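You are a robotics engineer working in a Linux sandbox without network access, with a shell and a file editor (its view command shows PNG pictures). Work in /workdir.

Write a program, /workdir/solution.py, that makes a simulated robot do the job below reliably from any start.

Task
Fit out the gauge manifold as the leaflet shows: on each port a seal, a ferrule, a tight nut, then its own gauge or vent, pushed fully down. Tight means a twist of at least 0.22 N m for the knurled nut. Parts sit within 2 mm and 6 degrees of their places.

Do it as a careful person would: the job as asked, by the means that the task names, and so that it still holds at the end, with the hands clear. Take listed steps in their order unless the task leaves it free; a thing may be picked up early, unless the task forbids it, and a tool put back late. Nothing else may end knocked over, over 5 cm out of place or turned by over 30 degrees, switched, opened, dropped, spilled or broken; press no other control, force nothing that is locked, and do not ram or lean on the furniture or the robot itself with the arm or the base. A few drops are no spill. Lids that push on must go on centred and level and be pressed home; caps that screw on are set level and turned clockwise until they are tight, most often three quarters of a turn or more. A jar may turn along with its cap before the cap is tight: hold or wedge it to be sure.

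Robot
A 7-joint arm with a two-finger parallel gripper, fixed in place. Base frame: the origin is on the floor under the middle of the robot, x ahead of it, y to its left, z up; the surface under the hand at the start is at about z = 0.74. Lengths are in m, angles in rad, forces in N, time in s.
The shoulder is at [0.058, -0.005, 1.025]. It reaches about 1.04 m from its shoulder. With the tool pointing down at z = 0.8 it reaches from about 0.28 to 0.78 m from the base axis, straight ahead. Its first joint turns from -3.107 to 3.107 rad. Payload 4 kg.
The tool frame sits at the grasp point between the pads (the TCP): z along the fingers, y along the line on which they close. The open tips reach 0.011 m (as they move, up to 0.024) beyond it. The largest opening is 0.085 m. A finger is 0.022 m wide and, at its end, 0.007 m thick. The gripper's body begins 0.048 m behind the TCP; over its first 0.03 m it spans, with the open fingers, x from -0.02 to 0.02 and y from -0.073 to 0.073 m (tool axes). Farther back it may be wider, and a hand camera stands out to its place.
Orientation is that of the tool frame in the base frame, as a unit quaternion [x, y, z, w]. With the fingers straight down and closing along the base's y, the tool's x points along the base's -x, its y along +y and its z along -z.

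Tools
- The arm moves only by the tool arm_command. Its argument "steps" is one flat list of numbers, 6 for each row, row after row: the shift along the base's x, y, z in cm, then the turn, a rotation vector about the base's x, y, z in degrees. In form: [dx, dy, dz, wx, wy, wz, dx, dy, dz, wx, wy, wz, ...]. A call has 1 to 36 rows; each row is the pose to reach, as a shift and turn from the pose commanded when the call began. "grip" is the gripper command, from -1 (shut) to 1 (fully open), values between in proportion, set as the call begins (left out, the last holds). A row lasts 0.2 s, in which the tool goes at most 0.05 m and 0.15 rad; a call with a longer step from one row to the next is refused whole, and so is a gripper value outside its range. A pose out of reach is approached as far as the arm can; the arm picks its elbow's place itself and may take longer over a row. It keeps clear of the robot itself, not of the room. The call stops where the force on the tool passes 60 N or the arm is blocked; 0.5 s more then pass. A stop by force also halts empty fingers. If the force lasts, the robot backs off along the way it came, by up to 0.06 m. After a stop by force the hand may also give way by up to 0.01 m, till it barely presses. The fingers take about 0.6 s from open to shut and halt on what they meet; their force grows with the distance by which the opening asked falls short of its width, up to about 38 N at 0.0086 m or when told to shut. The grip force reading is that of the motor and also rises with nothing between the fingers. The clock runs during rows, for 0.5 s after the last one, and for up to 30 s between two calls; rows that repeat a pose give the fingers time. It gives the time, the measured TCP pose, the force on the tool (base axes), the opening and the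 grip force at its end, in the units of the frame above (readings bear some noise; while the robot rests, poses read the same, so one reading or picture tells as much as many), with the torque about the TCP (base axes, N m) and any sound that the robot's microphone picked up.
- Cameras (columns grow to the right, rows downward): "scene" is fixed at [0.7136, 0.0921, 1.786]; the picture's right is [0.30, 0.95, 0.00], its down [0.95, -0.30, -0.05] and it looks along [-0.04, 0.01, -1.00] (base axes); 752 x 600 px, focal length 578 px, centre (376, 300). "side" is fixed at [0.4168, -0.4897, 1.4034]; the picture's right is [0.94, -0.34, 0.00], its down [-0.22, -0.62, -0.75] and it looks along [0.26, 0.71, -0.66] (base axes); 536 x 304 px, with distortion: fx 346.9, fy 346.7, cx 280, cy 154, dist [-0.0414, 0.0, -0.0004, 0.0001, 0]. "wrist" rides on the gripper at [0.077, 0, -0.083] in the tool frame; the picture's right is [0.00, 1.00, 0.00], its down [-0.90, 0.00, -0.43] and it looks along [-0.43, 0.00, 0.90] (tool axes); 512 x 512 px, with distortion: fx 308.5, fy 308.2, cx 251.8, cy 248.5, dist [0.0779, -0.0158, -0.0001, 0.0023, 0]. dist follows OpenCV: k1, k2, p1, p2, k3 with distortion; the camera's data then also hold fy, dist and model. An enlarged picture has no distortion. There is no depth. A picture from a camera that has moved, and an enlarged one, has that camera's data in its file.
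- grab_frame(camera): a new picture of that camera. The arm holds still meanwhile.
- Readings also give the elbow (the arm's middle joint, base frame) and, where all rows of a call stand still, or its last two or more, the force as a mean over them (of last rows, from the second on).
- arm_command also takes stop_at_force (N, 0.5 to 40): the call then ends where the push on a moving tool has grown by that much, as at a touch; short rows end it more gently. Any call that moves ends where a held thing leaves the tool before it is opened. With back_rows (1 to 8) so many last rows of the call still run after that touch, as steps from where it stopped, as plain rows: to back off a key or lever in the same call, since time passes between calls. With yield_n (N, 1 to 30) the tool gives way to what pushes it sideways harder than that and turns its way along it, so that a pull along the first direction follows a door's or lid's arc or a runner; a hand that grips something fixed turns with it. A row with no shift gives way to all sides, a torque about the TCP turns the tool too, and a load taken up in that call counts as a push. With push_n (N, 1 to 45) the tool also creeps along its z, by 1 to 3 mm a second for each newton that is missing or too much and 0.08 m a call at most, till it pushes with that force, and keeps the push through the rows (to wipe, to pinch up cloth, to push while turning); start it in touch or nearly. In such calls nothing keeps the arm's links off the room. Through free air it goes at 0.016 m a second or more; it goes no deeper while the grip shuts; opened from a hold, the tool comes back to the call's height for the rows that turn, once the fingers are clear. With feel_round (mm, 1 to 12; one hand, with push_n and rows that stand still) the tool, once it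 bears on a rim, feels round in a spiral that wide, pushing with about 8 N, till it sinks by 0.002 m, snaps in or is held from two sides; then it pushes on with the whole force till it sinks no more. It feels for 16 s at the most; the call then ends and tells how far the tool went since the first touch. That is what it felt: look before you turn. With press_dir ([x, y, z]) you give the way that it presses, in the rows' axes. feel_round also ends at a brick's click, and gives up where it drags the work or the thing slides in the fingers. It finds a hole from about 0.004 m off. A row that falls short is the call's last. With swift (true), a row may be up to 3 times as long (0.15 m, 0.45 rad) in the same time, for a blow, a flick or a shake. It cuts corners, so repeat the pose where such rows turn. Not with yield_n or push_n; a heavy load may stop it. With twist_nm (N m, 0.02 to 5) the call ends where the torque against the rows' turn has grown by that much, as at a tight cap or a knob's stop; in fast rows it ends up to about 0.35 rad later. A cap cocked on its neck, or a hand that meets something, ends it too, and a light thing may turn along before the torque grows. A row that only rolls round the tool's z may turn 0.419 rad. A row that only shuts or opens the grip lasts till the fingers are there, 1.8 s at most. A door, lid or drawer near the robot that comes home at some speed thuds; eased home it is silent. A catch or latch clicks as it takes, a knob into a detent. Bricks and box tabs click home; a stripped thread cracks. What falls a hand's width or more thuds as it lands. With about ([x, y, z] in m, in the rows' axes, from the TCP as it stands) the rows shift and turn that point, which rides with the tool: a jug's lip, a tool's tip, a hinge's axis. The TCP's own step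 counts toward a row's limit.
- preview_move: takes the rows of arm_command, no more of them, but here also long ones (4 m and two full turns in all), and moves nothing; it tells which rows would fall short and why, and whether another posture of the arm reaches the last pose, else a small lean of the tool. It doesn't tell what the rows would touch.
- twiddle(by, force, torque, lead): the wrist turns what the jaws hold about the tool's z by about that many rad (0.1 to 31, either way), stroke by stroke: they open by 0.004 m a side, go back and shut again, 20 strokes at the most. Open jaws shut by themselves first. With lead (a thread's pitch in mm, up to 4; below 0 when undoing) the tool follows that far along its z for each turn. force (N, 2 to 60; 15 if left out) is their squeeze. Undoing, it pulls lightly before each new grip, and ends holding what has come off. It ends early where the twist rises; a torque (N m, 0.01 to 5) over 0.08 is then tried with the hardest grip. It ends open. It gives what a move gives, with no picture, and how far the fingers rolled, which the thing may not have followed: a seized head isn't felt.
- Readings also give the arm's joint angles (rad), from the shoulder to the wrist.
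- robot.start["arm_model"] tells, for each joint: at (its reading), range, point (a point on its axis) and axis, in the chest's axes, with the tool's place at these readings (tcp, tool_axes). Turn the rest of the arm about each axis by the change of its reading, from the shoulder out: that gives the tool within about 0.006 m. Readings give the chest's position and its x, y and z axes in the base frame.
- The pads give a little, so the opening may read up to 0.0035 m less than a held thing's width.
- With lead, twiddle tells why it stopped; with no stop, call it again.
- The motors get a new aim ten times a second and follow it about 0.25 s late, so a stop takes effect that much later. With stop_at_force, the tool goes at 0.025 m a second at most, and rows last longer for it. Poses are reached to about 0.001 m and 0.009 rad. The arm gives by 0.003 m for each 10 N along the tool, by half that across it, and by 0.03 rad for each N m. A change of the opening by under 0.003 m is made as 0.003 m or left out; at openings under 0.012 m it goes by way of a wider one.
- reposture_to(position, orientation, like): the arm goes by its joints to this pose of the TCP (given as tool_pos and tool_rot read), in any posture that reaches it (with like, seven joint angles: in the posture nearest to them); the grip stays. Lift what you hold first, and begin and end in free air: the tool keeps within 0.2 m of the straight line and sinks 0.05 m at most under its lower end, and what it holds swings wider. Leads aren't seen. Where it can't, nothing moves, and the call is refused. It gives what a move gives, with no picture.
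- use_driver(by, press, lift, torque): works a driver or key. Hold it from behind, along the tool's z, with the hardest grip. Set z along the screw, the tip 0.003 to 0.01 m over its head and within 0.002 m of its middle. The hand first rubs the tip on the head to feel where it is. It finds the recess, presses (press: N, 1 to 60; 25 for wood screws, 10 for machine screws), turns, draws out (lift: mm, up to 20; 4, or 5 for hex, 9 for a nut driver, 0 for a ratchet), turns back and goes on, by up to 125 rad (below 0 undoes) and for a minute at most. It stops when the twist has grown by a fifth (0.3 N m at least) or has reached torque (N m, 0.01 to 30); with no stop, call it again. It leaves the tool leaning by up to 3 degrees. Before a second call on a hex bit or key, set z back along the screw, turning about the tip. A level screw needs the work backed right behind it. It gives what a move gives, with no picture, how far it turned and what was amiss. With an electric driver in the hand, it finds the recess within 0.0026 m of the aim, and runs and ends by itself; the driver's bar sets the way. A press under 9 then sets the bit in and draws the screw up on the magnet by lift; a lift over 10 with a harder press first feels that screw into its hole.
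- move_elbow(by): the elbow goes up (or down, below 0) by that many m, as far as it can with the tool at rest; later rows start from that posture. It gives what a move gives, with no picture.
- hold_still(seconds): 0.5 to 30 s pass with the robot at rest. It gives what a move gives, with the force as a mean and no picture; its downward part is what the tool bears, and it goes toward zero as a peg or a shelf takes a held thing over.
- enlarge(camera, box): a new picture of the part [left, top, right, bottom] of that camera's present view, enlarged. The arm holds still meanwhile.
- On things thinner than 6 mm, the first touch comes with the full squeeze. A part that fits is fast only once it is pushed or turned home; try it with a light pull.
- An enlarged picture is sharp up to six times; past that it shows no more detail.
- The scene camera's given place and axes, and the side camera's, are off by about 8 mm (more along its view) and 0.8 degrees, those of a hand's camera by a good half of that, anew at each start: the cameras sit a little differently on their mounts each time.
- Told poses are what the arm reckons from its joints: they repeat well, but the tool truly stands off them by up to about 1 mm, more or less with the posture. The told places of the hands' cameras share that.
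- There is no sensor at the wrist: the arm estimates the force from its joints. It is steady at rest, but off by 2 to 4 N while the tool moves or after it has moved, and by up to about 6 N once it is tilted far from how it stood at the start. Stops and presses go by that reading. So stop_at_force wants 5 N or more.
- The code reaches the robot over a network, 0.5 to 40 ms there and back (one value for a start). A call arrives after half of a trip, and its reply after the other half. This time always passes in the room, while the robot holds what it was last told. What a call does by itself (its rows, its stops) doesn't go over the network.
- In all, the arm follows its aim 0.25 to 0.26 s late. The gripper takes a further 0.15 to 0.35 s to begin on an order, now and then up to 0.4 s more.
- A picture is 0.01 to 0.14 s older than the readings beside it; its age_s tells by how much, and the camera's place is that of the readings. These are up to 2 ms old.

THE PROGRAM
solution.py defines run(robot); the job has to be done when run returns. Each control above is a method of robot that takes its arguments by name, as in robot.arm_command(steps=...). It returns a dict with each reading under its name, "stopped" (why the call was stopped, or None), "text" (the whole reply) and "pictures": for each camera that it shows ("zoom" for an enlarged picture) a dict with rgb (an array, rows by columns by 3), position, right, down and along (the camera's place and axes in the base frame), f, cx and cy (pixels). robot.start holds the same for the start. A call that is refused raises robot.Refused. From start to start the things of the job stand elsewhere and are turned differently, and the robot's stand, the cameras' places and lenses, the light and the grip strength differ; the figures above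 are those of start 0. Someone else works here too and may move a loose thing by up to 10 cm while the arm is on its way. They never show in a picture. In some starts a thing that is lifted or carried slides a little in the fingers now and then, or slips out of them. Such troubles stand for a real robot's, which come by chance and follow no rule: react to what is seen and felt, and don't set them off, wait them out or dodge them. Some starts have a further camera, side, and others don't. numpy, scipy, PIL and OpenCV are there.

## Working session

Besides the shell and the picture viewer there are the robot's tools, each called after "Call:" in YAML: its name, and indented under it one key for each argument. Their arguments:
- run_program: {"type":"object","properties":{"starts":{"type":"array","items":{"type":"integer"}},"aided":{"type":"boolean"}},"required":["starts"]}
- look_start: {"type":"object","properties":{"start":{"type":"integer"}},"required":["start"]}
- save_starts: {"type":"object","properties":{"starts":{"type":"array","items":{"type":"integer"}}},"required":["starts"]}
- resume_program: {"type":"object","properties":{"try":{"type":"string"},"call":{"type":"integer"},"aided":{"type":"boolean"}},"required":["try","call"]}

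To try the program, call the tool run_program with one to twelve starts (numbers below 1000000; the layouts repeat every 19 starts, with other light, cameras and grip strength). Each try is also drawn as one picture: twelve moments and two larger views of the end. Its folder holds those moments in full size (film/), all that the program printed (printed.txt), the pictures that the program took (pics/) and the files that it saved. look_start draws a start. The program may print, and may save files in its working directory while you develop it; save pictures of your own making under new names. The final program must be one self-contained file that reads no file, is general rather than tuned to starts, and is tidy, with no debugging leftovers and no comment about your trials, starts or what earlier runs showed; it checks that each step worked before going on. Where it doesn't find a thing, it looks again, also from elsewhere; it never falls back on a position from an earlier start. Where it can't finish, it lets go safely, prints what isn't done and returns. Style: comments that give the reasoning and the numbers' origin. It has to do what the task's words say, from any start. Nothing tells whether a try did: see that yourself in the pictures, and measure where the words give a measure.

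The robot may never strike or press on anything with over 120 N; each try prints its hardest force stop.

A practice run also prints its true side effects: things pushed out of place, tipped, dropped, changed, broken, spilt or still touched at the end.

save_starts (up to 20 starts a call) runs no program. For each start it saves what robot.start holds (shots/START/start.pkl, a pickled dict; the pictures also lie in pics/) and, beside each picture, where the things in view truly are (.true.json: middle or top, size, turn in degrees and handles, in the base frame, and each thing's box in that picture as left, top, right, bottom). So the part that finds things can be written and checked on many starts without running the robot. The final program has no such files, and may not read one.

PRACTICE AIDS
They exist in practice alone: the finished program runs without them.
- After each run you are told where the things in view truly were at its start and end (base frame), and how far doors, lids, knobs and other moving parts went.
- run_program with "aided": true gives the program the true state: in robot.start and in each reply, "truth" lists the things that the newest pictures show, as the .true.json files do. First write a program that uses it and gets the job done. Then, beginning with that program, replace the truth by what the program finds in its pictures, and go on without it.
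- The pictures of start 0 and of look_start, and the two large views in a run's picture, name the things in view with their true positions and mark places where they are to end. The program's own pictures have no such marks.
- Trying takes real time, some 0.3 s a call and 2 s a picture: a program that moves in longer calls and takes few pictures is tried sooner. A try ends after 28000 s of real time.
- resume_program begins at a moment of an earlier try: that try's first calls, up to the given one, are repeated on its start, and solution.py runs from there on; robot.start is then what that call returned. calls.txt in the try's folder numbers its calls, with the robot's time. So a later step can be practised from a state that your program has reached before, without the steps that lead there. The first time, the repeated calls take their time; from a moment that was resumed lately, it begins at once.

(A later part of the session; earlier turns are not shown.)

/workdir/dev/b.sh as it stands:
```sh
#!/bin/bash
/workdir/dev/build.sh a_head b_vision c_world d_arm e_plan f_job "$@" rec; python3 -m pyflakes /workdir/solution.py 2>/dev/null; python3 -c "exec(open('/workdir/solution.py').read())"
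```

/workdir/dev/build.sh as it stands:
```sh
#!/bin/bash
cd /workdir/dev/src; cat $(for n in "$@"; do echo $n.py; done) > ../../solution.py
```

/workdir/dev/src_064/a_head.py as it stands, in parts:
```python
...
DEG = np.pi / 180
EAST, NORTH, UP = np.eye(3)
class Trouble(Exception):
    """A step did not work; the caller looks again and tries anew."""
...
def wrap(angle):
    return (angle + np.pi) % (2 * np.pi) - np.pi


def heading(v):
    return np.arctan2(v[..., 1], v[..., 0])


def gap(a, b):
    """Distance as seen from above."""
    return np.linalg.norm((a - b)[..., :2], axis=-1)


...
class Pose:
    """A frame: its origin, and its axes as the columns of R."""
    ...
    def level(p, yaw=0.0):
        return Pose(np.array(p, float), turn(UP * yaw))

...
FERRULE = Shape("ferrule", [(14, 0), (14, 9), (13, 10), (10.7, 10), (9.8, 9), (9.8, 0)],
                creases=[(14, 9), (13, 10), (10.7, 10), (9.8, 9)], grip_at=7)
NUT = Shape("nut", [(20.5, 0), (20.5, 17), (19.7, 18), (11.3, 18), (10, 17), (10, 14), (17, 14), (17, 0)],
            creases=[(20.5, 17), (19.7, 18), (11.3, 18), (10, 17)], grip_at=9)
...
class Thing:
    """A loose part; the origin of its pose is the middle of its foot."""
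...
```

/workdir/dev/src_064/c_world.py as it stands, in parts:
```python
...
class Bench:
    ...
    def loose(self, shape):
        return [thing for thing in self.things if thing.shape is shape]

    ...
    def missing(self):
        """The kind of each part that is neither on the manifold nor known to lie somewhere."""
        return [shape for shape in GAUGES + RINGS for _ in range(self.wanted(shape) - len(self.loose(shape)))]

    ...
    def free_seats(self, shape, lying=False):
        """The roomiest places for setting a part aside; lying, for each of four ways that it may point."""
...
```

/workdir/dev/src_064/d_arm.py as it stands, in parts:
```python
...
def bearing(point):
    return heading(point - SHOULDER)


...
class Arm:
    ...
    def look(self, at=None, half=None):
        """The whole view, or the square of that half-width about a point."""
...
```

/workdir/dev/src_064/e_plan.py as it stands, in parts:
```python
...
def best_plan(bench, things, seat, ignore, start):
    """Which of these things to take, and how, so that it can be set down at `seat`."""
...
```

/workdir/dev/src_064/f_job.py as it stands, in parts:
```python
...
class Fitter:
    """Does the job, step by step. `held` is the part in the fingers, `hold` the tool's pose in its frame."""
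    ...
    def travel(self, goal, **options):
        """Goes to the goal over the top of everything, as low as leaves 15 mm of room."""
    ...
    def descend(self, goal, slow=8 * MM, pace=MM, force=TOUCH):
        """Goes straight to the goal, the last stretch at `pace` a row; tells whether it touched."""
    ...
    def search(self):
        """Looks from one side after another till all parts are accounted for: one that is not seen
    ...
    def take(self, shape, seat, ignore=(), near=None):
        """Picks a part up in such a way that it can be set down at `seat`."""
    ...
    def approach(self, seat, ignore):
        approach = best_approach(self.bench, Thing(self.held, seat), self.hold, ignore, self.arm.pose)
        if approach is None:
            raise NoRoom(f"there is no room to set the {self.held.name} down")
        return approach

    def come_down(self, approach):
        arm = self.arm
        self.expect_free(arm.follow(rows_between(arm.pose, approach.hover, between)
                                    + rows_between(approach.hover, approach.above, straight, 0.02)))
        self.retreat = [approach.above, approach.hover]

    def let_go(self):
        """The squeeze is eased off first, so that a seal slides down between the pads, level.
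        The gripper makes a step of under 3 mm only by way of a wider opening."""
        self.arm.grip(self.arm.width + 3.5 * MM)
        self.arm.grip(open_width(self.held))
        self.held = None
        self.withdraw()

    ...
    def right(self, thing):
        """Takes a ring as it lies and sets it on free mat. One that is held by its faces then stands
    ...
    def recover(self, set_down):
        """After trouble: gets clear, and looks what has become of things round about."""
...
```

View /workdir/v/a.png

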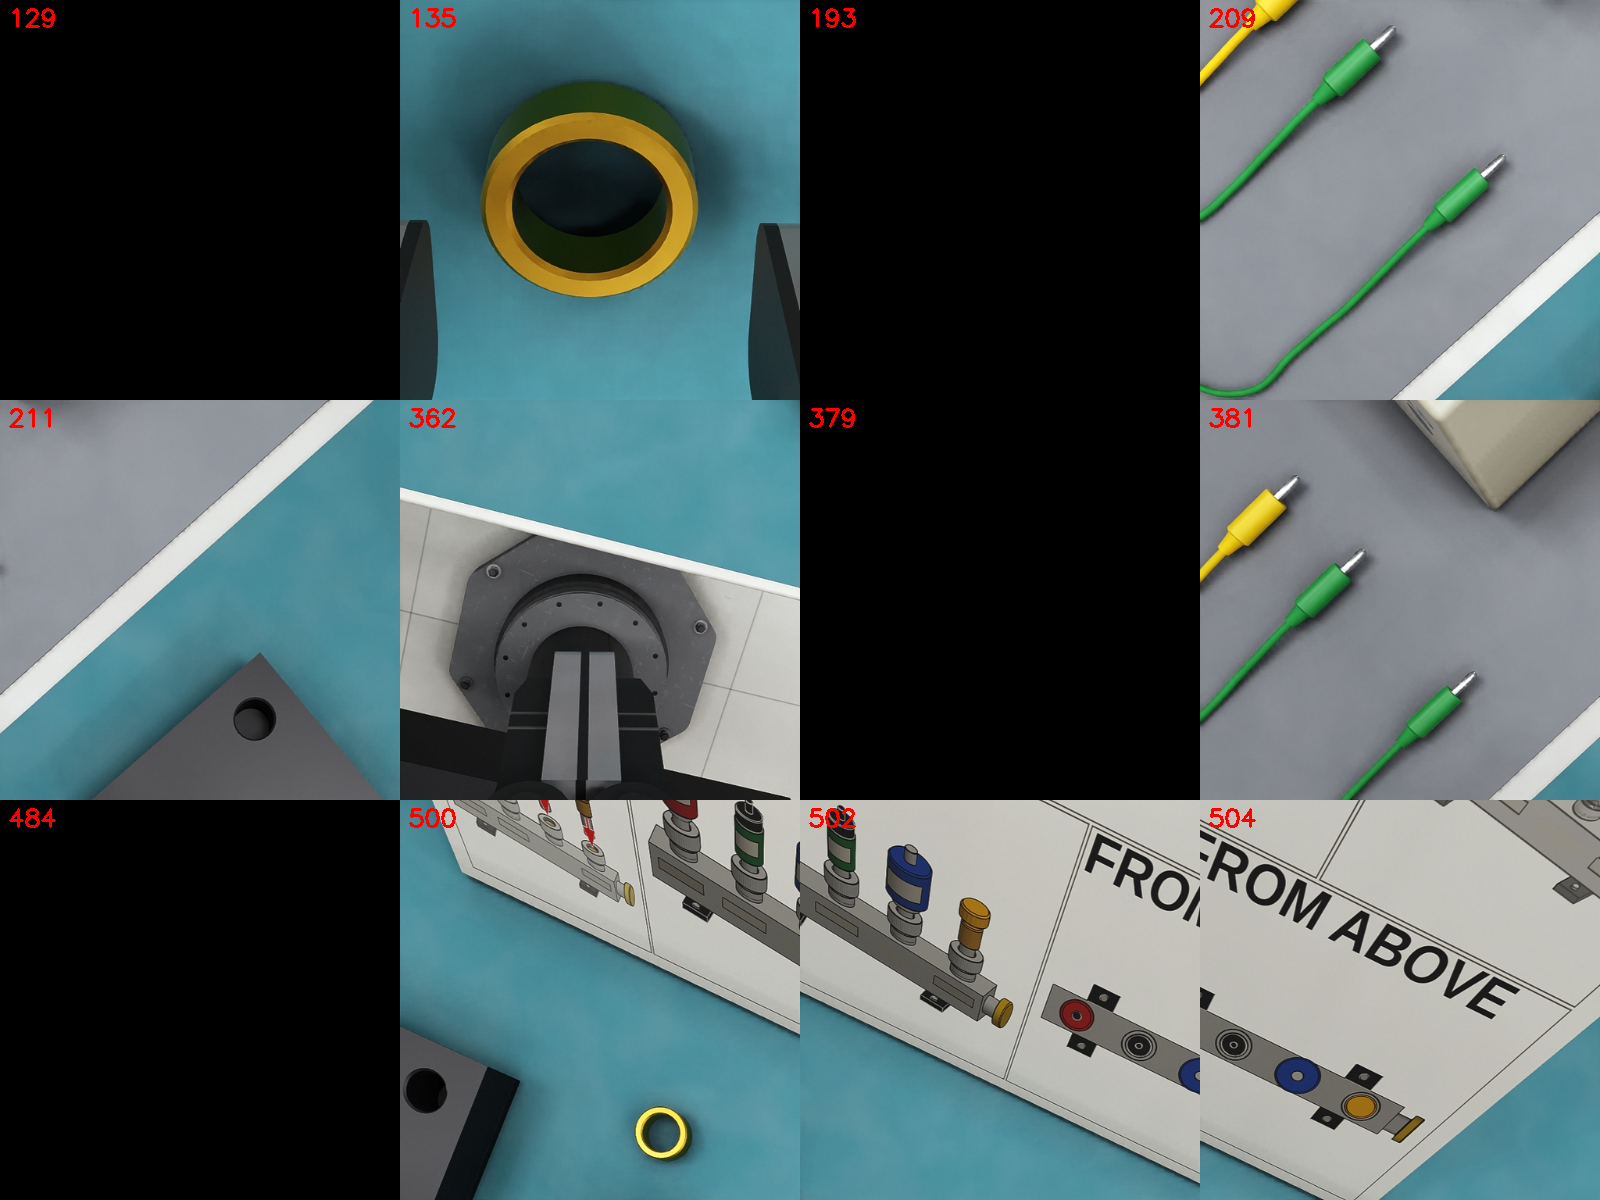

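```bash
cd /workdir; cat > dev/pm.py <<'E'
import sys,cv2,numpy as np,glob
run=sys.argv[1]; ims=[]
calls=[int(l.split()[0]) for l in open(f'/workdir/runs/{run}/calls.txt') if 'enlarge' in l]
files=sorted(glob.glob(f'/workdir/runs/{run}/pics/*_zoom.png'),key=lambda f:int(f.split('/')[-1].split('_')[0]))
print(len(calls),len(files))
M=dict(zip(calls,files))
for n in sys.argv[2:]:
    f=M.get(int(n))
    im=cv2.resize(cv2.imread(f),(400,400)) if f else np.zeros((400,400,3),np.uint8)
    cv2.putText(im,n,(8,26),0,0.8,(0,0,255),2); ims.append(im)
while len(ims)%4: ims.append(np.zeros_like(ims[0]))
cv2.imwrite('/workdir/v/a.png',np.vstack([np.hstack(ims[i:i+4]) for i in range(0,len(ims),4)]))
E
python3 dev/pm.py 064_start1019 128 134 192 208 210 362 378 380 483 499 501 503
```

```text
335 335
```

View /workdir/v/a.png

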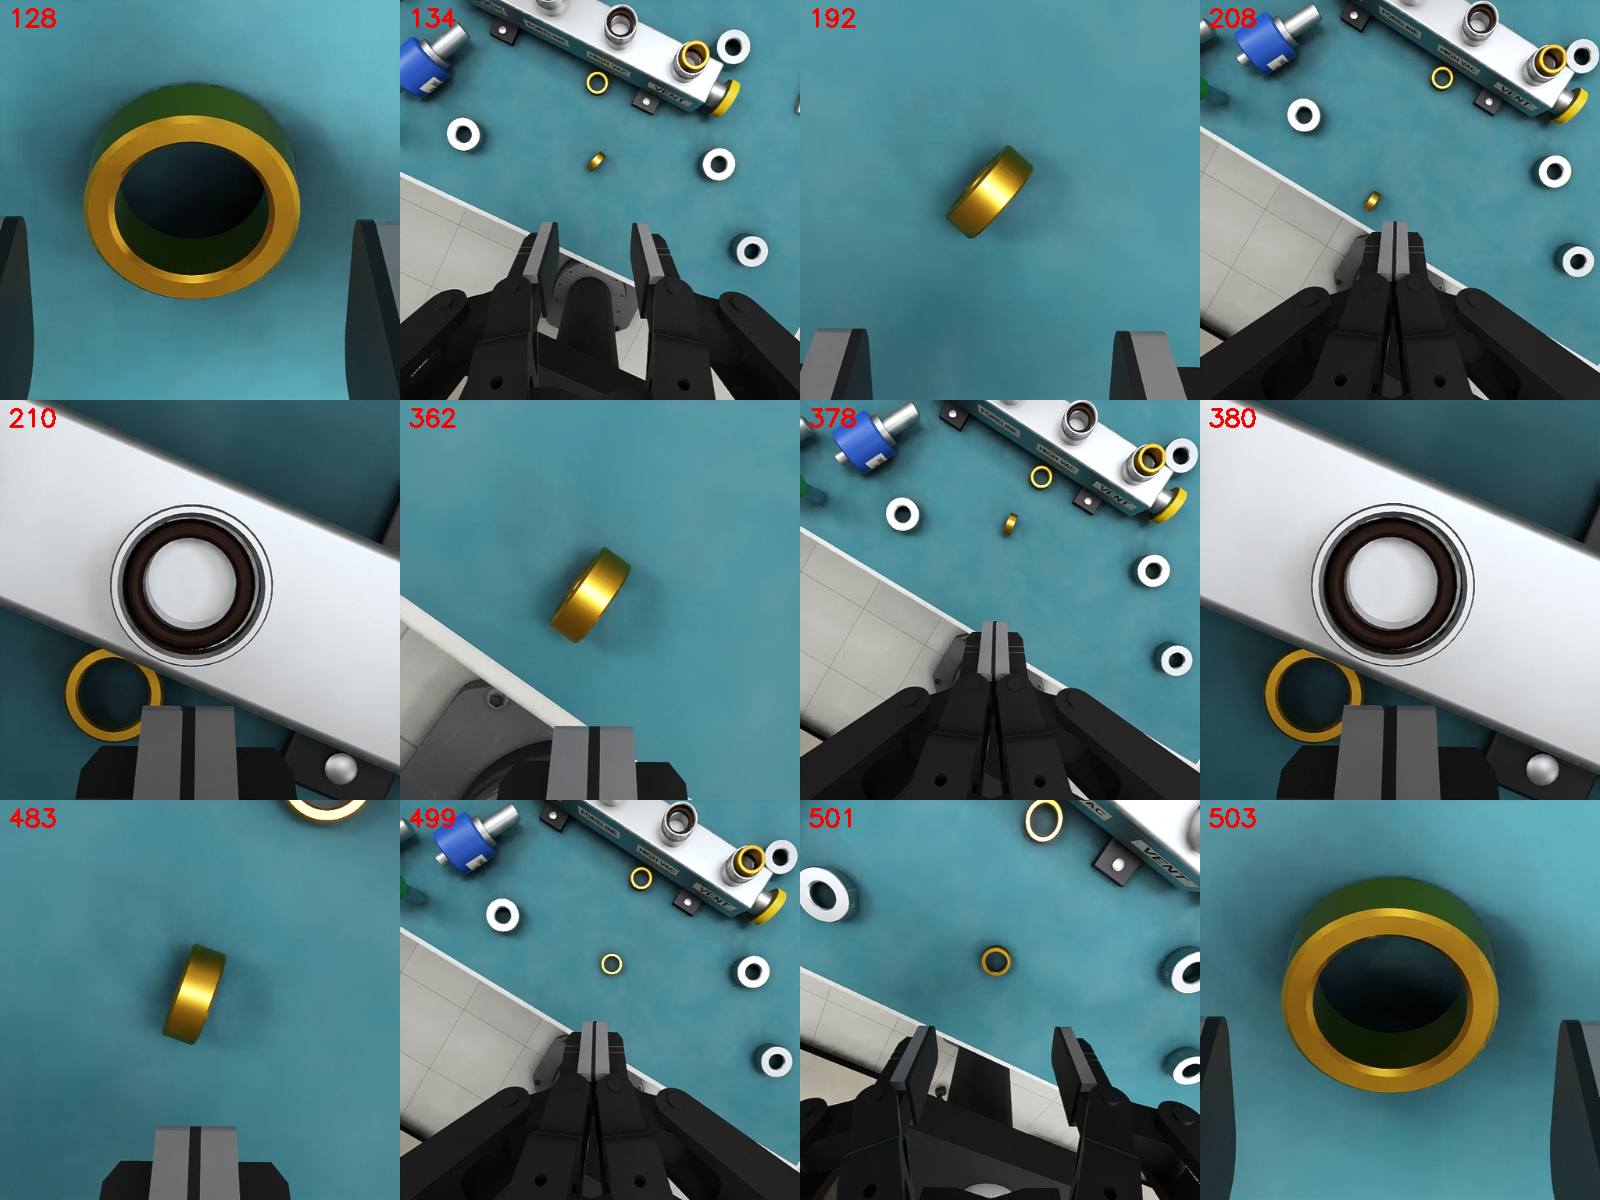

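```bash
cd /workdir; dev/b.sh; cat dev/src/rec.py; cat dev/src/x11.py; cat dev/r.sh
```

```text
# ---- development only: record every call
_LOG=None
def log(*a):
    global _LOG
    if _LOG is None: _LOG=open('log.txt','w')
    print('[%d]'%REC.n,*[('%.4g'%x if isinstance(x,(float,np.floating)) else x) for x in a],file=_LOG,flush=True)
import pickle as _pk, time as _tm, traceback as _tb
class _Rec:
    def __init__(s, robot):
        s._r = robot; s.start = robot.start; s.Refused = robot.Refused; s.n = 0; s.t0=_tm.time()
        s.f = open('rec.pkl', 'wb'); s._put('start', {}, robot.start)
    def _put(s, name, kw, o):
        o = dict(o)
        if o.get('pictures'):
            pics = {}
            for k, p in o['pictures'].items():
                fn = None
                if name in ('start', 'enlarge', 'grab_frame'):
                    fn = 'p%04d_%s.jpg' % (s.n, k)
                    cv2.imwrite(fn, np.ascontiguousarray(p['rgb'][:, :, ::-1]), [cv2.IMWRITE_JPEG_QUALITY, 96, cv2.IMWRITE_JPEG_SAMPLING_FACTOR, cv2.IMWRITE_JPEG_SAMPLING_FACTOR_444])
                pics[k] = dict(p, rgb=fn)
            o['pictures'] = pics
        _pk.dump((name, kw, o), s.f); s.f.flush()
    def __getattr__(s, name):
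        fn = getattr(s._r, name)
        def call(**kw):
            s.n += 1
            try: o = fn(**kw)
            except s.Refused as e:
                s._put(name, kw, {'refused': str(e)}); raise
            s._put(name, kw, o); s.last = o; return o
        return call
_run = run
def run(robot):
    global REC
    REC = _Rec(robot)
    np.set_printoptions(precision=4, suppress=True, linewidth=200)
    if 'STATE' in globals():
        REC.start = robot.hold_still(seconds=0.5)
    _run(REC)
    print('calls', REC.n, 'wall %.0f' % (_tm.time() - REC.t0))
def true_hold(shape, part):
    m = part(UP * shape.height / 2)
    T = [t for t in REC.last.get('truth') or [] if shape.name in t['name'] and np.linalg.norm(np.array(t['centre']) - m) < 0.03]
    return T and 'TRUE %s tilt %s' % (((part.local(T[0]['centre']) - UP * shape.height / 2) * 1000).round(1), T[0]['tilt'])
def dbg(view, shape, pose, stretch=1.0, nominal=None):
    with open('fits.pkl', 'ab') as f: _pk.dump((REC.n, shape.name, _pl(pose), _pl(nominal), _pl(view.camera), cv2.imencode('.png', view.unseen)[1], view.gain), f)
    im = view.rgb[:, :, ::-1].copy(); im[view.unseen > 0] //= 2
    for u in view.pixels(pose(shape.edges(pose.local(view.camera.p) / stretch)[0] * stretch)): cv2.circle(im, (int(round(u[0])), int(round(u[1]))), 1, (0, 0, 255), -1)
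    cv2.putText(im, str(REC.n), (5, 30), 0, 1, (255, 255, 255), 2)
    cv2.imwrite('d%04d.jpg' % REC.n, im)
def _pl(p): return None if p is None else (p.p.tolist(), p.R.tolist())
def checkpoint(f):
    b = f.bench
    open('state_%04d.txt' % REC.n, 'w').write(repr(dict(mount=f.arm.mount.tolist(), gain=f.arm.gain.tolist(), poses=[_pl(p) for p in (b.manifold, b.rack, b.board, b.leaflet)],
        things=[(t.shape.name, _pl(t.pose), float(t.score)) for t in b.things], fitted=[[s.name for s in x] for x in b.fitted], done=[(getattr(s, 'name', s), p) for s, p in f.done], spots=b.spots.round(4).tolist())))
def restore(f):
    P = lambda p: p and Pose(np.array(p[0]), np.array(p[1])); N = {s.name: s for s in RINGS + GAUGES}
    f.arm.mount = np.array(STATE['mount']); f.arm.gain = np.array(STATE['gain']); m, *rest = map(P, STATE['poses'])
    b = f.bench = Bench(m); b.rack, b.board, b.leaflet = rest
    b.things = [Thing(N[n], P(p), s) for n, p, s in STATE['things']]; b.fitted = [[N[n] for n in x] for x in STATE['fitted']]
    f.done = {(N.get(s, TIGHTEN), p) for s, p in STATE['done']}; b.spots = np.array(STATE.get('spots', b.spots))
    return f
_take = Fitter.take
def _dropping_take(f, shape, seat, ignore=(), near=None):
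    rng = f.__dict__.setdefault('rng', np.random.default_rng(int(f.robot.start['pictures']['scene']['rgb'].sum())))
    count = f.__dict__.setdefault('dropped', {})
    _take(f, shape, seat, ignore, near)
    key = shape if shape in RINGS else 'gauge'
    if ignore and count.get(key, 0) < (2 if shape in RINGS else 1) and rng.random() < (0.5 if shape in RINGS else 0.2):
        count[key] = count.get(key, 0) + 1
        arm = f.arm; share = rng.choice([0, 0.3, 0.6, 0.85]) if shape in RINGS else 0
        if share: f.travel(between(arm.pose, f.approach(seat, ignore).hover, share))
        if shape in GAUGES: arm.move(arm.pose.shifted(-UP * 0.05))
        log('TEST DROP', shape.name, share, arm.pose.p)
        arm.grip(open_width(shape) + 0.01); f.robot.hold_still(seconds=1); arm.grip(max(0, shut_width(shape) - 9 * MM))
        raise Trouble('test drop')
Fitter.take = _dropping_take
#!/bin/bash
# r.sh statefile [extra sources]
st=$1; shift; /workdir/dev/b.sh "$@"; echo "STATE = $(cat $st)" >> /workdir/solution.py
```

Call:
run_program:
  starts: [1019,1021]
  aided: true

```text
start 1019: the program ran to its end; ended at 1179 s after 552 calls; force stops 0; side effects: none; picture: runs/065_start1019/film.png
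truly, at the start (base frame, m): rubber seal middle [0.729, -0.082, 0.757], turned -74.0 degrees; brass ferrule middle [0.543, 0.226, 0.745], turned -26.0 degrees; thermal gauge middle [0.398, 0.524, 0.76], turned -121.0 degrees; rubber seal middle [0.712, -0.024, 0.757], turned -74.0 degrees; brass ferrule middle [0.695, 0.172, 0.745], turned 153.0 degrees; thermocouple gauge middle [0.373, 0.459, 0.793], turned -63.0 degrees; rubber seal middle [0.671, -0.098, 0.757], turned -74.0 degrees; brass ferrule middle [0.667, 0.41, 0.745], turned 112.0 degrees; cold cathode gauge middle [0.476, 0.417, 0.765], turned -116.0 degrees; rubber seal middle [0.655, -0.04, 0.757], turned -74.0 degrees; brass ferrule middle [0.455, 0.185, 0.745], turned 35.0 degrees; vent fitting middle [0.344, 0.621, 0.754], turned -162.0 degrees; knurled nut middle [0.517, 0.043, 0.749], turned -105.0 degrees; knurled nut middle [0.411, 0.349, 0.749], turned -148.0 degrees; knurled nut middle [0.651, 0.093, 0.749], turned -177.0 degrees; knurled nut middle [0.436, -0.048, 0.749], turned -61.0 degrees
truly, at the end (base frame, m): brass ferrule middle [0.585, 0.38, 0.817], turned -6.0 degrees; thermal gauge middle [0.585, 0.38, 0.85], turned 96.0 degrees; brass ferrule middle [0.585, 0.14, 0.817], turned -175.0 degrees; thermocouple gauge middle [0.585, 0.3, 0.849], turned -95.0 degrees; brass ferrule middle [0.585, 0.3, 0.817], turned 111.0 degrees; cold cathode gauge middle [0.585, 0.22, 0.851], turned -97.0 degrees; brass ferrule middle [0.585, 0.22, 0.817], turned 35.0 degrees; vent fitting middle [0.585, 0.14, 0.842], turned 152.0 degrees; knurled nut middle [0.585, 0.3, 0.817], turned -133.0 degrees; knurled nut middle [0.585, 0.14, 0.817], turned 170.0 degrees; knurled nut middle [0.585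, 0.22, 0.817], turned 156.0 degrees; knurled nut middle [0.585, 0.38, 0.817], turned -142.0 degrees; seal board middle [0.692, -0.061, 0.747], turned -74.0 degrees; leaflet middle [0.841, 0.347, 0.873], turned -91.0 degrees
calls 552 wall 1278

start 1021: the program ran to its end; ended at 1023 s after 514 calls; force stops 0; side effects: none; picture: runs/065_start1021/film.png
truly, at the start (base frame, m): rubber seal middle [0.627, -0.187, 0.757], turned -93.0 degrees; brass ferrule middle [0.568, 0.089, 0.745], turned 124.0 degrees; thermal gauge middle [0.545, 0.254, 0.794], turned -43.0 degrees; rubber seal middle [0.63, -0.127, 0.757], turned -93.0 degrees; brass ferrule middle [0.519, 0.056, 0.745], turned 5.0 degrees; thermocouple gauge middle [0.558, 0.423, 0.793], turned -57.0 degrees; rubber seal middle [0.567, -0.184, 0.757], turned -93.0 degrees; brass ferrule middle [0.581, 0.349, 0.745], turned -104.0 degrees; cold cathode gauge middle [0.749, 0.149, 0.795], turned -83.0 degrees; rubber seal middle [0.57, -0.124, 0.757], turned -93.0 degrees; brass ferrule middle [0.854, 0.237, 0.745], turned -164.0 degrees; vent fitting middle [0.639, 0.261, 0.786], turned 131.0 degrees; knurled nut middle [0.493, -0.151, 0.749], turned 15.0 degrees; knurled nut middle [0.47, -0.275, 0.749], turned 122.0 degrees; knurled nut middle [0.75, -0.144, 0.749], turned 36.0 degrees; knurled nut middle [0.561, -0.261, 0.749], turned -123.0 degrees
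truly, at the end (base frame, m): rubber seal middle [0.685, 0.1, 0.81], turned -91.0 degrees; brass ferrule middle [0.685, -0.06, 0.817], turned 124.0 degrees; thermal gauge middle [0.685, 0.18, 0.85], turned -43.0 degrees; rubber seal middle [0.685, 0.02, 0.81], turned -104.0 degrees; brass ferrule middle [0.685, 0.02, 0.817], turned 4.0 degrees; thermocouple gauge middle [0.685, 0.1, 0.849], turned -40.0 degrees; rubber seal middle [0.685, 0.18, 0.81], turned -103.0 degrees; cold cathode gauge middle [0.685, 0.02, 0.851], turned -93.0 degrees; rubber seal middle [0.685, -0.06, 0.81], turned -93.0 degrees; brass ferrule middle [0.685, 0.18, 0.817], turned -174.0 degrees; vent fitting middle [0.685, -0.06, 0.842], turned 139.0 degrees; knurled nut middle [0.685, 0.02, 0.817], turned -7.0 degrees; knurled nut middle [0.685, 0.18, 0.817], turned 130.0 degrees; knurled nut middle [0.685, -0.06, 0.817], turned 30.0 degrees; knurled nut middle [0.685, 0.1, 0.817], turned -119.0 degrees; leaflet middle [0.928, -0.03, 0.873], turned -89.0 degrees
calls 514 wall 1123
```

```bash
cd /workdir; cat > dev/src/x20.py <<'E'
def _truth(shape, point):
    T = [t for t in REC.last.get('truth') or [] if shape.name in t['name']]
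    T = sorted(T, key=lambda t: gap(np.array(t['centre']), point))[:1]
    return T and (((np.array(T[0]['centre']) - point) * 1000).round(0), 'tilt', T[0]['tilt'])
_topple = Fitter.topple
def _logged_topple(f, shape, middle, way):
    log('TOPPLE before', shape.name, middle, way.round(2), 'rel', round(wrap(heading(way) - bearing(middle)) / DEG), _truth(shape, middle))
    _topple(f, shape, middle, way)
    f.robot.hold_still(seconds=0.5); f.arm.look()
    log('TOPPLE after', shape.name, _truth(shape, middle))
Fitter.topple = _logged_topple
def _fit_out(f):
    rng = np.random.default_rng(int(f.robot.start['pictures']['scene']['rgb'].sum()))
    bench = f.bench
    for n, shape in enumerate(globals().get('KINDS', [FERRULE] * 6 + [NUT] * 2)):
        try:
            if shape in bench.missing(): f.search()
            for _ in range(3):
                for thing in [t for t in bench.things if t.askew]: f.right(thing)
            log('=====', 'test', shape.name, n)
            seats = bench.free_seats(shape, lying=True); rng.shuffle(seats)
            seat = next(s for s in seats if best_plan(bench, bench.loose(shape), s, [], f.arm.pose))
            f.take(shape, seat); approach = f.approach(seat, []); f.travel(approach.hover); f.come_down(approach)
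            f.descend(approach.goal, slow=0.02); f.let_go()
            middle = seat(UP * shape.height / 2)
            f.arm.look(); log('STOOD', _truth(shape, middle))
            f.right(bench.things.append(Thing(shape, Pose.level([*middle[:2], bench.table]), askew=True, steep=True)) or bench.things[-1])
        except (Trouble, StopIteration) as e:
            log('TROUBLE', repr(e)); f.recover(True)
    raise Trouble('end of test')
Fitter.fit_out = _fit_out
E
dev/b.sh x20
```

```text
(no output)
```

Call:
run_program:
  starts: [12,5,9,14]
  aided: true

```text
start 12: the program ran to its end; ended at 881 s after 400 calls; force stops 0; side effects: none; picture: runs/066_start12/film.png
truly, at the start (base frame, m): rubber seal middle [0.729, -0.082, 0.757], turned -74.0 degrees; brass ferrule middle [0.543, 0.226, 0.745], turned -26.0 degrees; thermal gauge middle [0.398, 0.524, 0.76], turned -121.0 degrees; rubber seal middle [0.712, -0.024, 0.757], turned -74.0 degrees; brass ferrule middle [0.695, 0.172, 0.745], turned 153.0 degrees; thermocouple gauge middle [0.373, 0.459, 0.793], turned -63.0 degrees; rubber seal middle [0.671, -0.098, 0.757], turned -74.0 degrees; brass ferrule middle [0.667, 0.41, 0.745], turned 112.0 degrees; cold cathode gauge middle [0.476, 0.417, 0.765], turned -116.0 degrees; rubber seal middle [0.655, -0.04, 0.757], turned -74.0 degrees; brass ferrule middle [0.455, 0.185, 0.745], turned 35.0 degrees; vent fitting middle [0.344, 0.621, 0.754], turned -162.0 degrees; knurled nut middle [0.517, 0.043, 0.749], turned -105.0 degrees; knurled nut middle [0.411, 0.349, 0.749], turned -148.0 degrees; knurled nut middle [0.651, 0.093, 0.749], turned -177.0 degrees; knurled nut middle [0.436, -0.048, 0.749], turned -61.0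 degrees
truly, at the end (base frame, m): 
Stopped: Trouble('end of test')
Traceback (most recent call last):
  File "solution.py", line 2016, in run
    stage()
    ~~~~~^^
  File "solution.py", line 2001, in work
    self.fit_out()
    ~~~~~~~~~~~~^^
  File "solution.py", line 2053, in _fit_out
    raise Trouble('end of test')
<run_path>.Trouble: end of test
Not done on port 1 from the end cap: seal, ferrule, nut, tightening, vent fitting
Not done on port 2 from the end cap: seal, ferrule, nut, tightening, cold cathode gauge
Not done on port 3 from the end cap: seal, ferrule, nut, tightening, thermocouple gauge
Not done on port 4 from the end cap: seal, ferrule, nut, tightening, thermal gauge
calls 400 wall 1063

start 5: the program ran to its end; ended at 235 s after 102 calls; force stops 0; side effects: vm ferrule2 is still touched; picture: runs/066_start5/film.png
truly, at the start (base frame, m): rubber seal middle [0.684, -0.02, 0.757], turned -67.0 degrees; brass ferrule middle [0.518, 0.404, 0.745], turned -134.0 degrees; thermal gauge middle [0.5, 0.313, 0.794], turned -74.0 degrees; rubber seal middle [0.661, 0.035, 0.757], turned -67.0 degrees; brass ferrule middle [0.674, 0.223, 0.745], turned -33.0 degrees; thermocouple gauge middle [0.731, 0.253, 0.793], turned -19.0 degrees; rubber seal middle [0.629, -0.044, 0.757], turned -67.0 degrees; brass ferrule middle [0.61, 0.686, 0.745], turned 123.0 degrees; cold cathode gauge middle [0.484, 0.513, 0.795], turned -116.0 degrees; rubber seal middle [0.605, 0.011, 0.757], turned -67.0 degrees; brass ferrule middle [0.755, 0.587, 0.745], turned -171.0 degrees; vent fitting middle [0.421, 0.324, 0.786], turned 111.0 degrees; knurled nut middle [0.686, 0.116, 0.749], turned -146.0 degrees; knurled nut middle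 [0.517, -0.073, 0.749], turned 29.0 degrees; knurled nut middle [0.477, 0.194, 0.749], turned -145.0 degrees; knurled nut middle [0.692, -0.133, 0.749], turned 149.0 degrees
truly, at the end (base frame, m): rubber seal middle [0.684, -0.02, 0.757], turned -67.0 degrees; brass ferrule middle [0.518, 0.404, 0.745], turned -134.0 degrees; thermal gauge middle [0.5, 0.313, 0.794], turned -74.0 degrees; rubber seal middle [0.661, 0.035, 0.757], turned -67.0 degrees; thermocouple gauge middle [0.731, 0.253, 0.793], turned -19.0 degrees; rubber seal middle [0.629, -0.044, 0.757], turned -67.0 degrees; brass ferrule middle [0.498, 0.095, 0.867], turned 78.0 degrees; cold cathode gauge middle [0.484, 0.513, 0.795], turned -116.0 degrees; rubber seal middle [0.605, 0.011, 0.757], turned -67.0 degrees; brass ferrule middle [0.755, 0.587, 0.745], turned -171.0 degrees; vent fitting middle [0.421, 0.324, 0.786], turned 111.0 degrees; knurled nut middle [0.686, 0.116, 0.749], turned -146.0 degrees; knurled nut middle [0.517, -0.073, 0.749], turned 29.0 degrees; knurled nut middle [0.477, 0.194, 0.749], turned -145.0 degrees; knurled nut middle [0.692, -0.133, 0.749], turned 149.0 degrees; seal board middle [0.645, -0.005, 0.747], turned -67.0 degrees
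Stopped: NoRoom('there is no room to set the ferrule down')
Traceback (most recent call last):
  File "solution.py", line 2046, in _fit_out
    f.take(shape, seat); approach = f.approach(seat, []); f.travel(approach.hover); f.come_down(approach)
                                    ~~~~~~~~~~^^^^^^^^^^
  File "solution.py", line 1621, in approach
    raise NoRoom(f"there is no room to set the {self.held.name} down")
<run_path>.NoRoom: there is no room to set the ferrule down

During handling of the above exception, another exception occurred:

Traceback (most recent call last):
  File "solution.py", line 2016, in run
    stage()
    ~~~~~^^
  File "solution.py", line 2001, in work
    self.fit_out()
    ~~~~~~~~~~~~^^
  File "solution.py", line 2052, in _fit_out
    log('TROUBLE', repr(e)); f.recover(True)
                             ~~~~~~~~~^^^^^^
  File "solution.py", line 1885, in recover
    self.free_hand()
    ~~~~~~~~~~~~~~^^
  File "solution.py", line 1684, in free_hand
    return self.set_aside(seat)
           ~~~~~~~~~~~~~~^^^^^^
  File "solution.py", line 1673, in set_aside
    approach = self.approach(seat, [])
  File "solution.py", line 1621, in approach
    raise NoRoom(f"there is no room to set the {self.held.name} down")
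<run_path>.NoRoom: there is no room to set the ferrule down
Stopped: Trouble('there is no room to set the ferrule down')
Traceback (most recent call last):
  File "solution.py", line 2016, in run
    stage()
    ~~~~~^^
  File "solution.py", line 2006, in leave
    self.recover(set_down=True)
    ~~~~~~~~~~~~^^^^^^^^^^^^^^^
  File "solution.py", line 1885, in recover
    self.free_hand()
    ~~~~~~~~~~~~~~^^
  File "solution.py", line 1685, in free_hand
    raise Trouble(f"there is no room to set the {self.held.name} down")
<run_path>.Trouble: there is no room to set the ferrule down
Not done on port 1 from the end cap: seal, ferrule, nut, tightening, vent fitting
Not done on port 2 from the end cap: seal, ferrule, nut, tightening, cold cathode gauge
Not done on port 3 from the end cap: seal, ferrule, nut, tightening, thermocouple gauge
Not done on port 4 from the end cap: seal, ferrule, nut, tightening, thermal gauge
calls 102 wall 251

start 9: the program ran to its end; ended at 858 s after 384 calls; force stops 0; side effects: none; picture: runs/066_start9/film.png
truly, at the start (base frame, m): rubber seal middle [0.732, -0.23, 0.757], turned -77.0 degrees; brass ferrule middle [0.6, 0.011, 0.745], turned -89.0 degrees; thermal gauge middle [0.693, 0.35, 0.794], turned -173.0 degrees; rubber seal middle [0.719, -0.171, 0.757], turned -77.0 degrees; brass ferrule middle [0.754, 0.297, 0.745], turned 123.0 degrees; thermocouple gauge middle [0.493, 0.288, 0.793], turned -170.0 degrees; rubber seal middle [0.674, -0.243, 0.757], turned -77.0 degrees; brass ferrule middle [0.768, 0.156, 0.745], turned -41.0 degrees; cold cathode gauge middle [0.869, 0.441, 0.795], turned -90.0 degrees; rubber seal middle [0.66, -0.185, 0.757], turned -77.0 degrees; brass ferrule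 middle [0.631, 0.287, 0.745], turned -85.0 degrees; vent fitting middle [0.599, 0.372, 0.786], turned 10.0 degrees; knurled nut middle [0.546, 0.016, 0.749], turned 11.0 degrees; knurled nut middle [0.507, -0.142, 0.749], turned 40.0 degrees; knurled nut middle [0.562, -0.058, 0.749], turned 20.0 degrees; knurled nut middle [0.755, -0.064, 0.749], turned -35.0 degrees
truly, at the end (base frame, m): rubber seal middle [0.732, -0.23, 0.757], turned -77.0 degrees; brass ferrule middle [0.426, 0.128, 0.754], turned -160.0 degrees; thermal gauge middle [0.693, 0.35, 0.794], turned -173.0 degrees; rubber seal middle [0.719, -0.171, 0.757], turned -77.0 degrees; brass ferrule middle [0.754, 0.297, 0.745], turned 123.0 degrees; thermocouple gauge middle [0.493, 0.288, 0.793], turned -170.0 degrees; rubber seal middle [0.674, -0.243, 0.757], turned -77.0 degrees; brass ferrule middle [0.768, 0.156, 0.745], turned -41.0 degrees; cold cathode gauge middle [0.869, 0.441, 0.795], turned -90.0 degrees; rubber seal middle [0.66, -0.185, 0.757], turned -77.0 degrees; brass ferrule middle [0.631, 0.287, 0.745], turned -85.0 degrees; vent fitting middle [0.599, 0.372, 0.786], turned 10.0 degrees; knurled nut middle [0.494, 0.086, 0.749], turned -175.0 degrees; knurled nut middle [0.507, -0.142, 0.749], turned 40.0 degrees; knurled nut middle [0.549, 0.452, 0.749], turned -126.0 degrees; knurled nut middle [0.755, -0.064, 0.749], turned -35.0 degrees
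Stopped: Trouble('end of test')
Traceback (most recent call last):
  File "solution.py", line 2016, in run
    stage()
    ~~~~~^^
  File "solution.py", line 2001, in work
    self.fit_out()
    ~~~~~~~~~~~~^^
  File "solution.py", line 2053, in _fit_out
    raise Trouble('end of test')
<run_path>.Trouble: end of test
Not done on port 1 from the end cap: seal, ferrule, nut, tightening, vent fitting
Not done on port 2 from the end cap: seal, ferrule, nut, tightening, cold cathode gauge
Not done on port 3 from the end cap: seal, ferrule, nut, tightening, thermocouple gauge
Not done on port 4 from the end cap: seal, ferrule, nut, tightening, thermal gauge
calls 384 wall 1016

start 14: the program ran to its end; ended at 1030 s after 699 calls; force stops 0; side effects: vm ferrule0 on the floor; picture: runs/066_start14/film.png
truly, at the start (base frame, m): rubber seal middle [0.627, -0.187, 0.757], turned -93.0 degrees; brass ferrule middle [0.568, 0.089, 0.745], turned 124.0 degrees; thermal gauge middle [0.545, 0.254, 0.794], turned -43.0 degrees; rubber seal middle [0.63, -0.127, 0.757], turned -93.0 degrees; brass ferrule middle [0.519, 0.056, 0.745], turned 5.0 degrees; thermocouple gauge middle [0.558, 0.423, 0.793], turned -57.0 degrees; rubber seal middle [0.567, -0.184, 0.757], turned -93.0 degrees; brass ferrule middle [0.581, 0.349, 0.745], turned -104.0 degrees; cold cathode gauge middle [0.749, 0.149, 0.795], turned -83.0 degrees; rubber seal middle [0.57, -0.124, 0.757], turned -93.0 degrees; brass ferrule middle [0.854, 0.237, 0.745], turned -164.0 degrees; vent fitting middle [0.639, 0.261, 0.786], turned 131.0 degrees; knurled nut middle [0.493, -0.151, 0.749], turned 15.0 degrees; knurled nut middle [0.47, -0.275, 0.749], turned 122.0 degrees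; knurled nut middle [0.75, -0.144, 0.749], turned 36.0 degrees; knurled nut middle [0.561, -0.261, 0.749], turned -123.0 degrees
truly, at the end (base frame, m): 
Stopped: Trouble('end of test')
Traceback (most recent call last):
  File "solution.py", line 2016, in run
    stage()
    ~~~~~^^
  File "solution.py", line 2001, in work
    self.fit_out()
    ~~~~~~~~~~~~^^
  File "solution.py", line 2053, in _fit_out
    raise Trouble('end of test')
<run_path>.Trouble: end of test
Not done on port 1 from the end cap: seal, ferrule, nut, tightening, vent fitting
Not done on port 2 from the end cap: seal, ferrule, nut, tightening, cold cathode gauge
Not done on port 3 from the end cap: seal, ferrule, nut, tightening, thermocouple gauge
Not done on port 4 from the end cap: seal, ferrule, nut, tightening, thermal gauge
calls 699 wall 1239
```

```bash
cd /workdir; cp dev/solution_064.py solution.py; for s in 12 5 9 14; do echo "## $s"; grep -E "=====|TOPPLE|STOOD|TROUBLE|pinch|unwind|STOP" runs/066_start$s/log.txt | cut -c1-170; done
```

```text
## 12
[39] ===== test ferrule 0
[53] STOOD (array([-0., -0., -1.]), 'tilt', 90)
[59] pinch 0.0101 24.7 [-0.3  0.3  1.3]
[66] TOPPLE before ferrule [0.4256 0.2202 0.7453] [ 0.17 -0.98  0.  ] rel -111 (array([ 0., -0.,  8.]), 'tilt', 90)
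[71] TOPPLE after ferrule (array([  4., -19.,  -0.]), 'tilt', 0)
[73] ===== test ferrule 1
[87] STOOD (array([ 4.,  2., -0.]), 'tilt', 90)
[93] pinch 0.0101 24.5 [1.1 1.  0.7]
[100] TOPPLE before ferrule [0.4256 0.2202 0.7453] [ 0.5  -0.86  0.  ] rel -91 (array([21., 13.,  9.]), 'tilt', 90)
[105] TOPPLE after ferrule (array([21., 13.,  9.]), 'tilt', 90)
[181] pinch 0.0101 24.9 [ 0.  -0.6  0.2]
[188] TOPPLE before ferrule [0.4256 0.2202 0.7453] [ 0.5  -0.86  0.  ] rel -91 (array([5., 3., 9.]), 'tilt', 90)
[193] TOPPLE after ferrule (array([ 19., -14.,  -0.]), 'tilt', 0)
[195] ===== test ferrule 2
[209] STOOD (array([-1., -1., -0.]), 'tilt', 90)
[215] pinch 0.0101 24.6 [ 0.5 -0.1  0.7]
[222] TOPPLE before ferrule [0.4256 0.2202 0.7453] [ 0.5  -0.86 -0.  ] rel -91 (array([12.,  8.,  9.]), 'tilt', 90)
[227] TOPPLE after ferrule (array([21., -6., -0.]), 'tilt', 0)
[229] ===== test ferrule 3
[243] STOOD (array([-5.,  1., -1.]), 'tilt', 90)
[249] pinch 0.0101 25.3 [0.8 0.9 1.3]
[256] TOPPLE before ferrule [0.4256 0.2202 0.7453] [ 0. -1. -0.] rel -121 (array([ 1., -0.,  9.]), 'tilt', 90)
[261] TOPPLE after ferrule (array([  4., -22.,  -0.]), 'tilt', 0)
[263] ===== test ferrule 4
[277] STOOD (array([-3., -2., -0.]), 'tilt', 90)
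[283] pinch 0.0101 25.1 [-0.4  0.7 -0.3]
[290] TOPPLE before ferrule [0.4656 0.2802 0.7453] [ 0.5  -0.87  0.  ] rel -95 (array([4., 3., 9.]), 'tilt', 90)
[295] TOPPLE after ferrule (array([ 12., -14.,  -0.]), 'tilt', 0)
[297] ===== test ferrule 5
[311] STOOD (array([ 3.,  2., -0.]), 'tilt', 90)
[317] pinch 0.0101 25.1 [-0.9 -0.8  0.7]
[324] TOPPLE before ferrule [0.4656 0.2802 0.7453] [ 0.64 -0.77  0.  ] rel -85 (array([-35., -29.,   9.]), 'tilt', 90)
[329] TOPPLE after ferrule (array([-35., -29.,   9.]), 'tilt', 90)
[331] ===== test nut 6
[345] STOOD (array([-0., -1.,  0.]), 'tilt', 90)
[351] pinch 0.0181 24.9 [0.  1.4 5.8]
[358] TOPPLE before nut [0.4056 0.3003 0.7493] [ 0.34 -0.94  0.  ] rel -111 (array([ 5.,  2., 12.]), 'tilt', 90)
[363] TOPPLE after nut (array([ 27., -33.,  -0.]), 'tilt', 0)
[365] ===== test nut 7
[379] STOOD (array([2., 2., 0.]), 'tilt', 90)
[385] pinch 0.0181 24.3 [ 1.  -2.   3.3]
[392] TOPPLE before nut [0.4257 0.3202 0.7493] [ 0.65 -0.76  0.  ] rel -91 (array([-1., -0., 12.]), 'tilt', 90)
[397] TOPPLE after nut []
## 5
[41] ===== test ferrule 0
[50] TROUBLE NoRoom('there is no room to set the ferrule down')
[59] ===== test ferrule 1
[73] STOOD (array([-1., -1., -0.]), 'tilt', 90)
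[79] pinch 0.01 22.7 [ 0.4  0.5 -0.4]
[86] TOPPLE before ferrule [0.4772 0.0586 0.7452] [ 0.18 -0.98 -0.  ] rel -88 (array([-8., -2.,  9.]), 'tilt', 90)
[91] TOPPLE after ferrule (array([ -8., -20.,  -0.]), 'tilt', 0)
[93] ===== test ferrule 2
[100] TROUBLE NoRoom('there is no room to set the ferrule down')
## 9
[37] ===== test ferrule 0
[43] TROUBLE Trouble('the fingers missed the ferrule')
[53] pinch 0.0275 25.8 [ 0.2 -3.4  0.3]
[62] ===== test ferrule 1
[76] STOOD (array([-0., -3., -3.]), 'tilt', 90)
[82] pinch 0.0099 25.8 [-0.6  1.5  0.3]
[89] TOPPLE before ferrule [0.4858 0.1504 0.747 ] [ 0.64 -0.77  0.  ] rel -70 (array([-4., -3.,  7.]), 'tilt', 90)
[94] TOPPLE after ferrule (array([ 10., -19.,  -2.]), 'tilt', 0)
[96] ===== test ferrule 2
[110] STOOD (array([-4., -1., -3.]), 'tilt', 90)
[116] pinch 0.0099 26.1 [-0.6  1.7  1.4]
[123] TOPPLE before ferrule [0.4858 0.1504 0.747 ] [ 0.18 -0.98 -0.  ] rel -99 (array([-1.,  1.,  6.]), 'tilt', 90)
[128] TOPPLE after ferrule (array([  4., -16.,  -2.]), 'tilt', 180)
[130] ===== test ferrule 3
[144] STOOD (array([-1., -3., -2.]), 'tilt', 90)
[150] pinch 0.0099 26.1 [-1.6 -0.5 -0.4]
[157] TOPPLE before ferrule [0.4858 0.1504 0.747 ] [ 0.17 -0.99  0.01] rel -100 (array([ 2., -1.,  6.]), 'tilt', 90)
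[162] TOPPLE after ferrule []
[164] ===== test ferrule 4
[180] STOOD (array([ 1., -2., -2.]), 'tilt', 90)
[186] pinch 0.0099 26.1 [1.3 1.6 0.6]
[193] TOPPLE before ferrule [0.4858 0.1504 0.747 ] [0.94 0.34 0.  ] rel 1 (array([  4., -16.,   7.]), 'tilt', 90)
[198] TOPPLE after ferrule (array([  4., -16.,   6.]), 'tilt', 90)
[267] pinch 0.0099 25.7 [ 0.5  0.5 -0.1]
[274] TOPPLE before ferrule [0.5058 0.1505 0.747 ] [ 0.64 -0.76 -0.  ] rel -69 (array([-2., -2.,  7.]), 'tilt', 90)
[279] TOPPLE after ferrule []
[281] ===== test ferrule 5
[295] STOOD (array([ 0.,  1., -2.]), 'tilt', 90)
[301] pinch 0.0099 25.6 [ 0.7 -1.  -0.9]
[308] TOPPLE before ferrule [0.4858 0.1504 0.747 ] [ 0.34 -0.94  0.  ] rel -89 (array([-60., -22.,   7.]), 'tilt', 90)
[313] TOPPLE after ferrule (array([-60., -22.,   7.]), 'tilt', 90)
[315] ===== test nut 6
[329] STOOD (array([-2.,  1., -1.]), 'tilt', 90)
[335] pinch 0.0179 25.9 [0.7 1.9 3.2]
[342] TOPPLE before nut [0.486  0.1104 0.751 ] [ 0.34 -0.94  0.  ] rel -85 (array([-4., -1., 10.]), 'tilt', 90)
[347] TOPPLE after nut (array([  8., -24.,  -2.]), 'tilt', 180)
[349] ===== test nut 7
[363] STOOD (array([-2., -5., -1.]), 'tilt', 90)
[369] pinch 0.0179 25.6 [1.2 2.1 2.6]
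[376] TOPPLE before nut [0.5446 0.4707 0.751 ] [ 0.34 -0.94 -0.  ] rel -114 (array([-1., -2., 10.]), 'tilt', 90)
[381] TOPPLE after nut (array([  4., -19.,  -2.]), 'tilt', 0)
## 14
[33] ===== test ferrule 0
[47] STOOD (array([ 1.,  1., -1.]), 'tilt', 90)
[53] pinch 0.0099 21 [-0.5  0.3  1.1]
[60] TOPPLE before ferrule [0.4854 0.1609 0.7456] [ 0.5  -0.86  0.  ] rel -81 (array([  34., -105.,   -1.]), 'tilt', 0)
[65] TOPPLE after ferrule (array([  34., -105.,   -1.]), 'tilt', 0)
[184] ===== test ferrule 1
[198] STOOD (array([-0.,  2., -2.]), 'tilt', 90)
[204] pinch 0.0099 20.7 [ 0.7 -2.4  0.7]
[211] TOPPLE before ferrule [ 0.4852 -0.0391  0.7456] [ 0.5  -0.86 -0.  ] rel -55 (array([23., 13.,  8.]), 'tilt', 90)
[216] TOPPLE after ferrule (array([23., 13.,  8.]), 'tilt', 90)
[292] pinch 0.0099 20.8 [ 0.5 -0.9  1.2]
[299] TOPPLE before ferrule [0.4854 0.1609 0.7456] [ 0.5  -0.86  0.  ] rel -81 (array([5., 2., 8.]), 'tilt', 90)
[304] TOPPLE after ferrule []
[306] ===== test ferrule 2
[320] STOOD (array([ 1.,  1., -2.]), 'tilt', 90)
[326] pinch 0.0099 20.7 [-0.7 -3.5  2.1]
[333] TOPPLE before ferrule [0.4854 0.1609 0.7456] [ 0.17 -0.99 -0.  ] rel -101 (array([-0., -1.,  8.]), 'tilt', 90)
[338] TOPPLE after ferrule (array([  5., -20.,  -1.]), 'tilt', 0)
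[345] STOP [ 12.2343 -28.1059   0.3408] 16 [ 3.06 -1.08  1.59  1.2   1.34  1.42 -0.66] [ 0.5   0.65  0.    1.17  0.    0.94 -0.  ] [0.1, -0.9, 0.7] time_s: 511.8
[345] TROUBLE Trouble('the arm fell short')
[345] unwind [ 3.06 -1.08  1.59  1.2   1.34  1.42 -0.66] [ 0.5   0.65  0.    1.17  0.    0.94 -0.  ]
[346] STOP [  0.1     -0.4    -16.0121] 2 [ 3.07 -1.07  1.59  1.19  1.33  1.43 -0.65] [ 0.5   0.65  0.    1.16  0.    0.95 -0.  ] [-0.8, -3.1, -0.1] time_s: 512.5
[466] ===== test ferrule 4
[480] STOOD (array([-2., -1., -2.]), 'tilt', 90)
[486] pinch 0.0099 21.2 [ 2.9 -2.8  3.3]
[493] TOPPLE before ferrule [0.4852 0.0009 0.7456] [-0. -1. -0.] rel -90 (array([-25.,   0.,   8.]), 'tilt', 90)
[498] TOPPLE after ferrule (array([-25.,   0.,   8.]), 'tilt', 90)
[609] pinch 0.0099 20.7 [ 2.6 -2.8  1.6]
[616] TOPPLE before ferrule [0.4852 0.0009 0.7456] [ 0. -1.  0.] rel -90 (array([-11.,   1.,   8.]), 'tilt', 90)
[621] TOPPLE after ferrule (array([-13., -19.,  -1.]), 'tilt', 180)
[623] ===== test ferrule 5
[637] STOOD (array([ 1.,  0., -1.]), 'tilt', 90)
[643] pinch 0.0099 20.8 [ 1.5 -1.3  1.2]
[650] TOPPLE before ferrule [0.4852 0.0009 0.7456] [ 0.17 -0.99 -0.  ] rel -80 (array([-0.,  1.,  7.]), 'tilt', 90)
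[655] TOPPLE after ferrule (array([  2., -16.,  -1.]), 'tilt', 0)
[657] ===== test nut 6
[671] STOOD (array([-0.,  0., -0.]), 'tilt', 90)
[677] pinch 0.018 21.3 [ 2.  -3.7  3.4]
[684] TOPPLE before nut [0.5653 0.0608 0.7496] [ 0.18 -0.98 -0.  ] rel -87 (array([ 3.,  0., 11.]), 'tilt', 90)
[689] TOPPLE after nut []
[691] ===== test nut 7
[695] TROUBLE Trouble('the nut does not lie as it seemed to')
```

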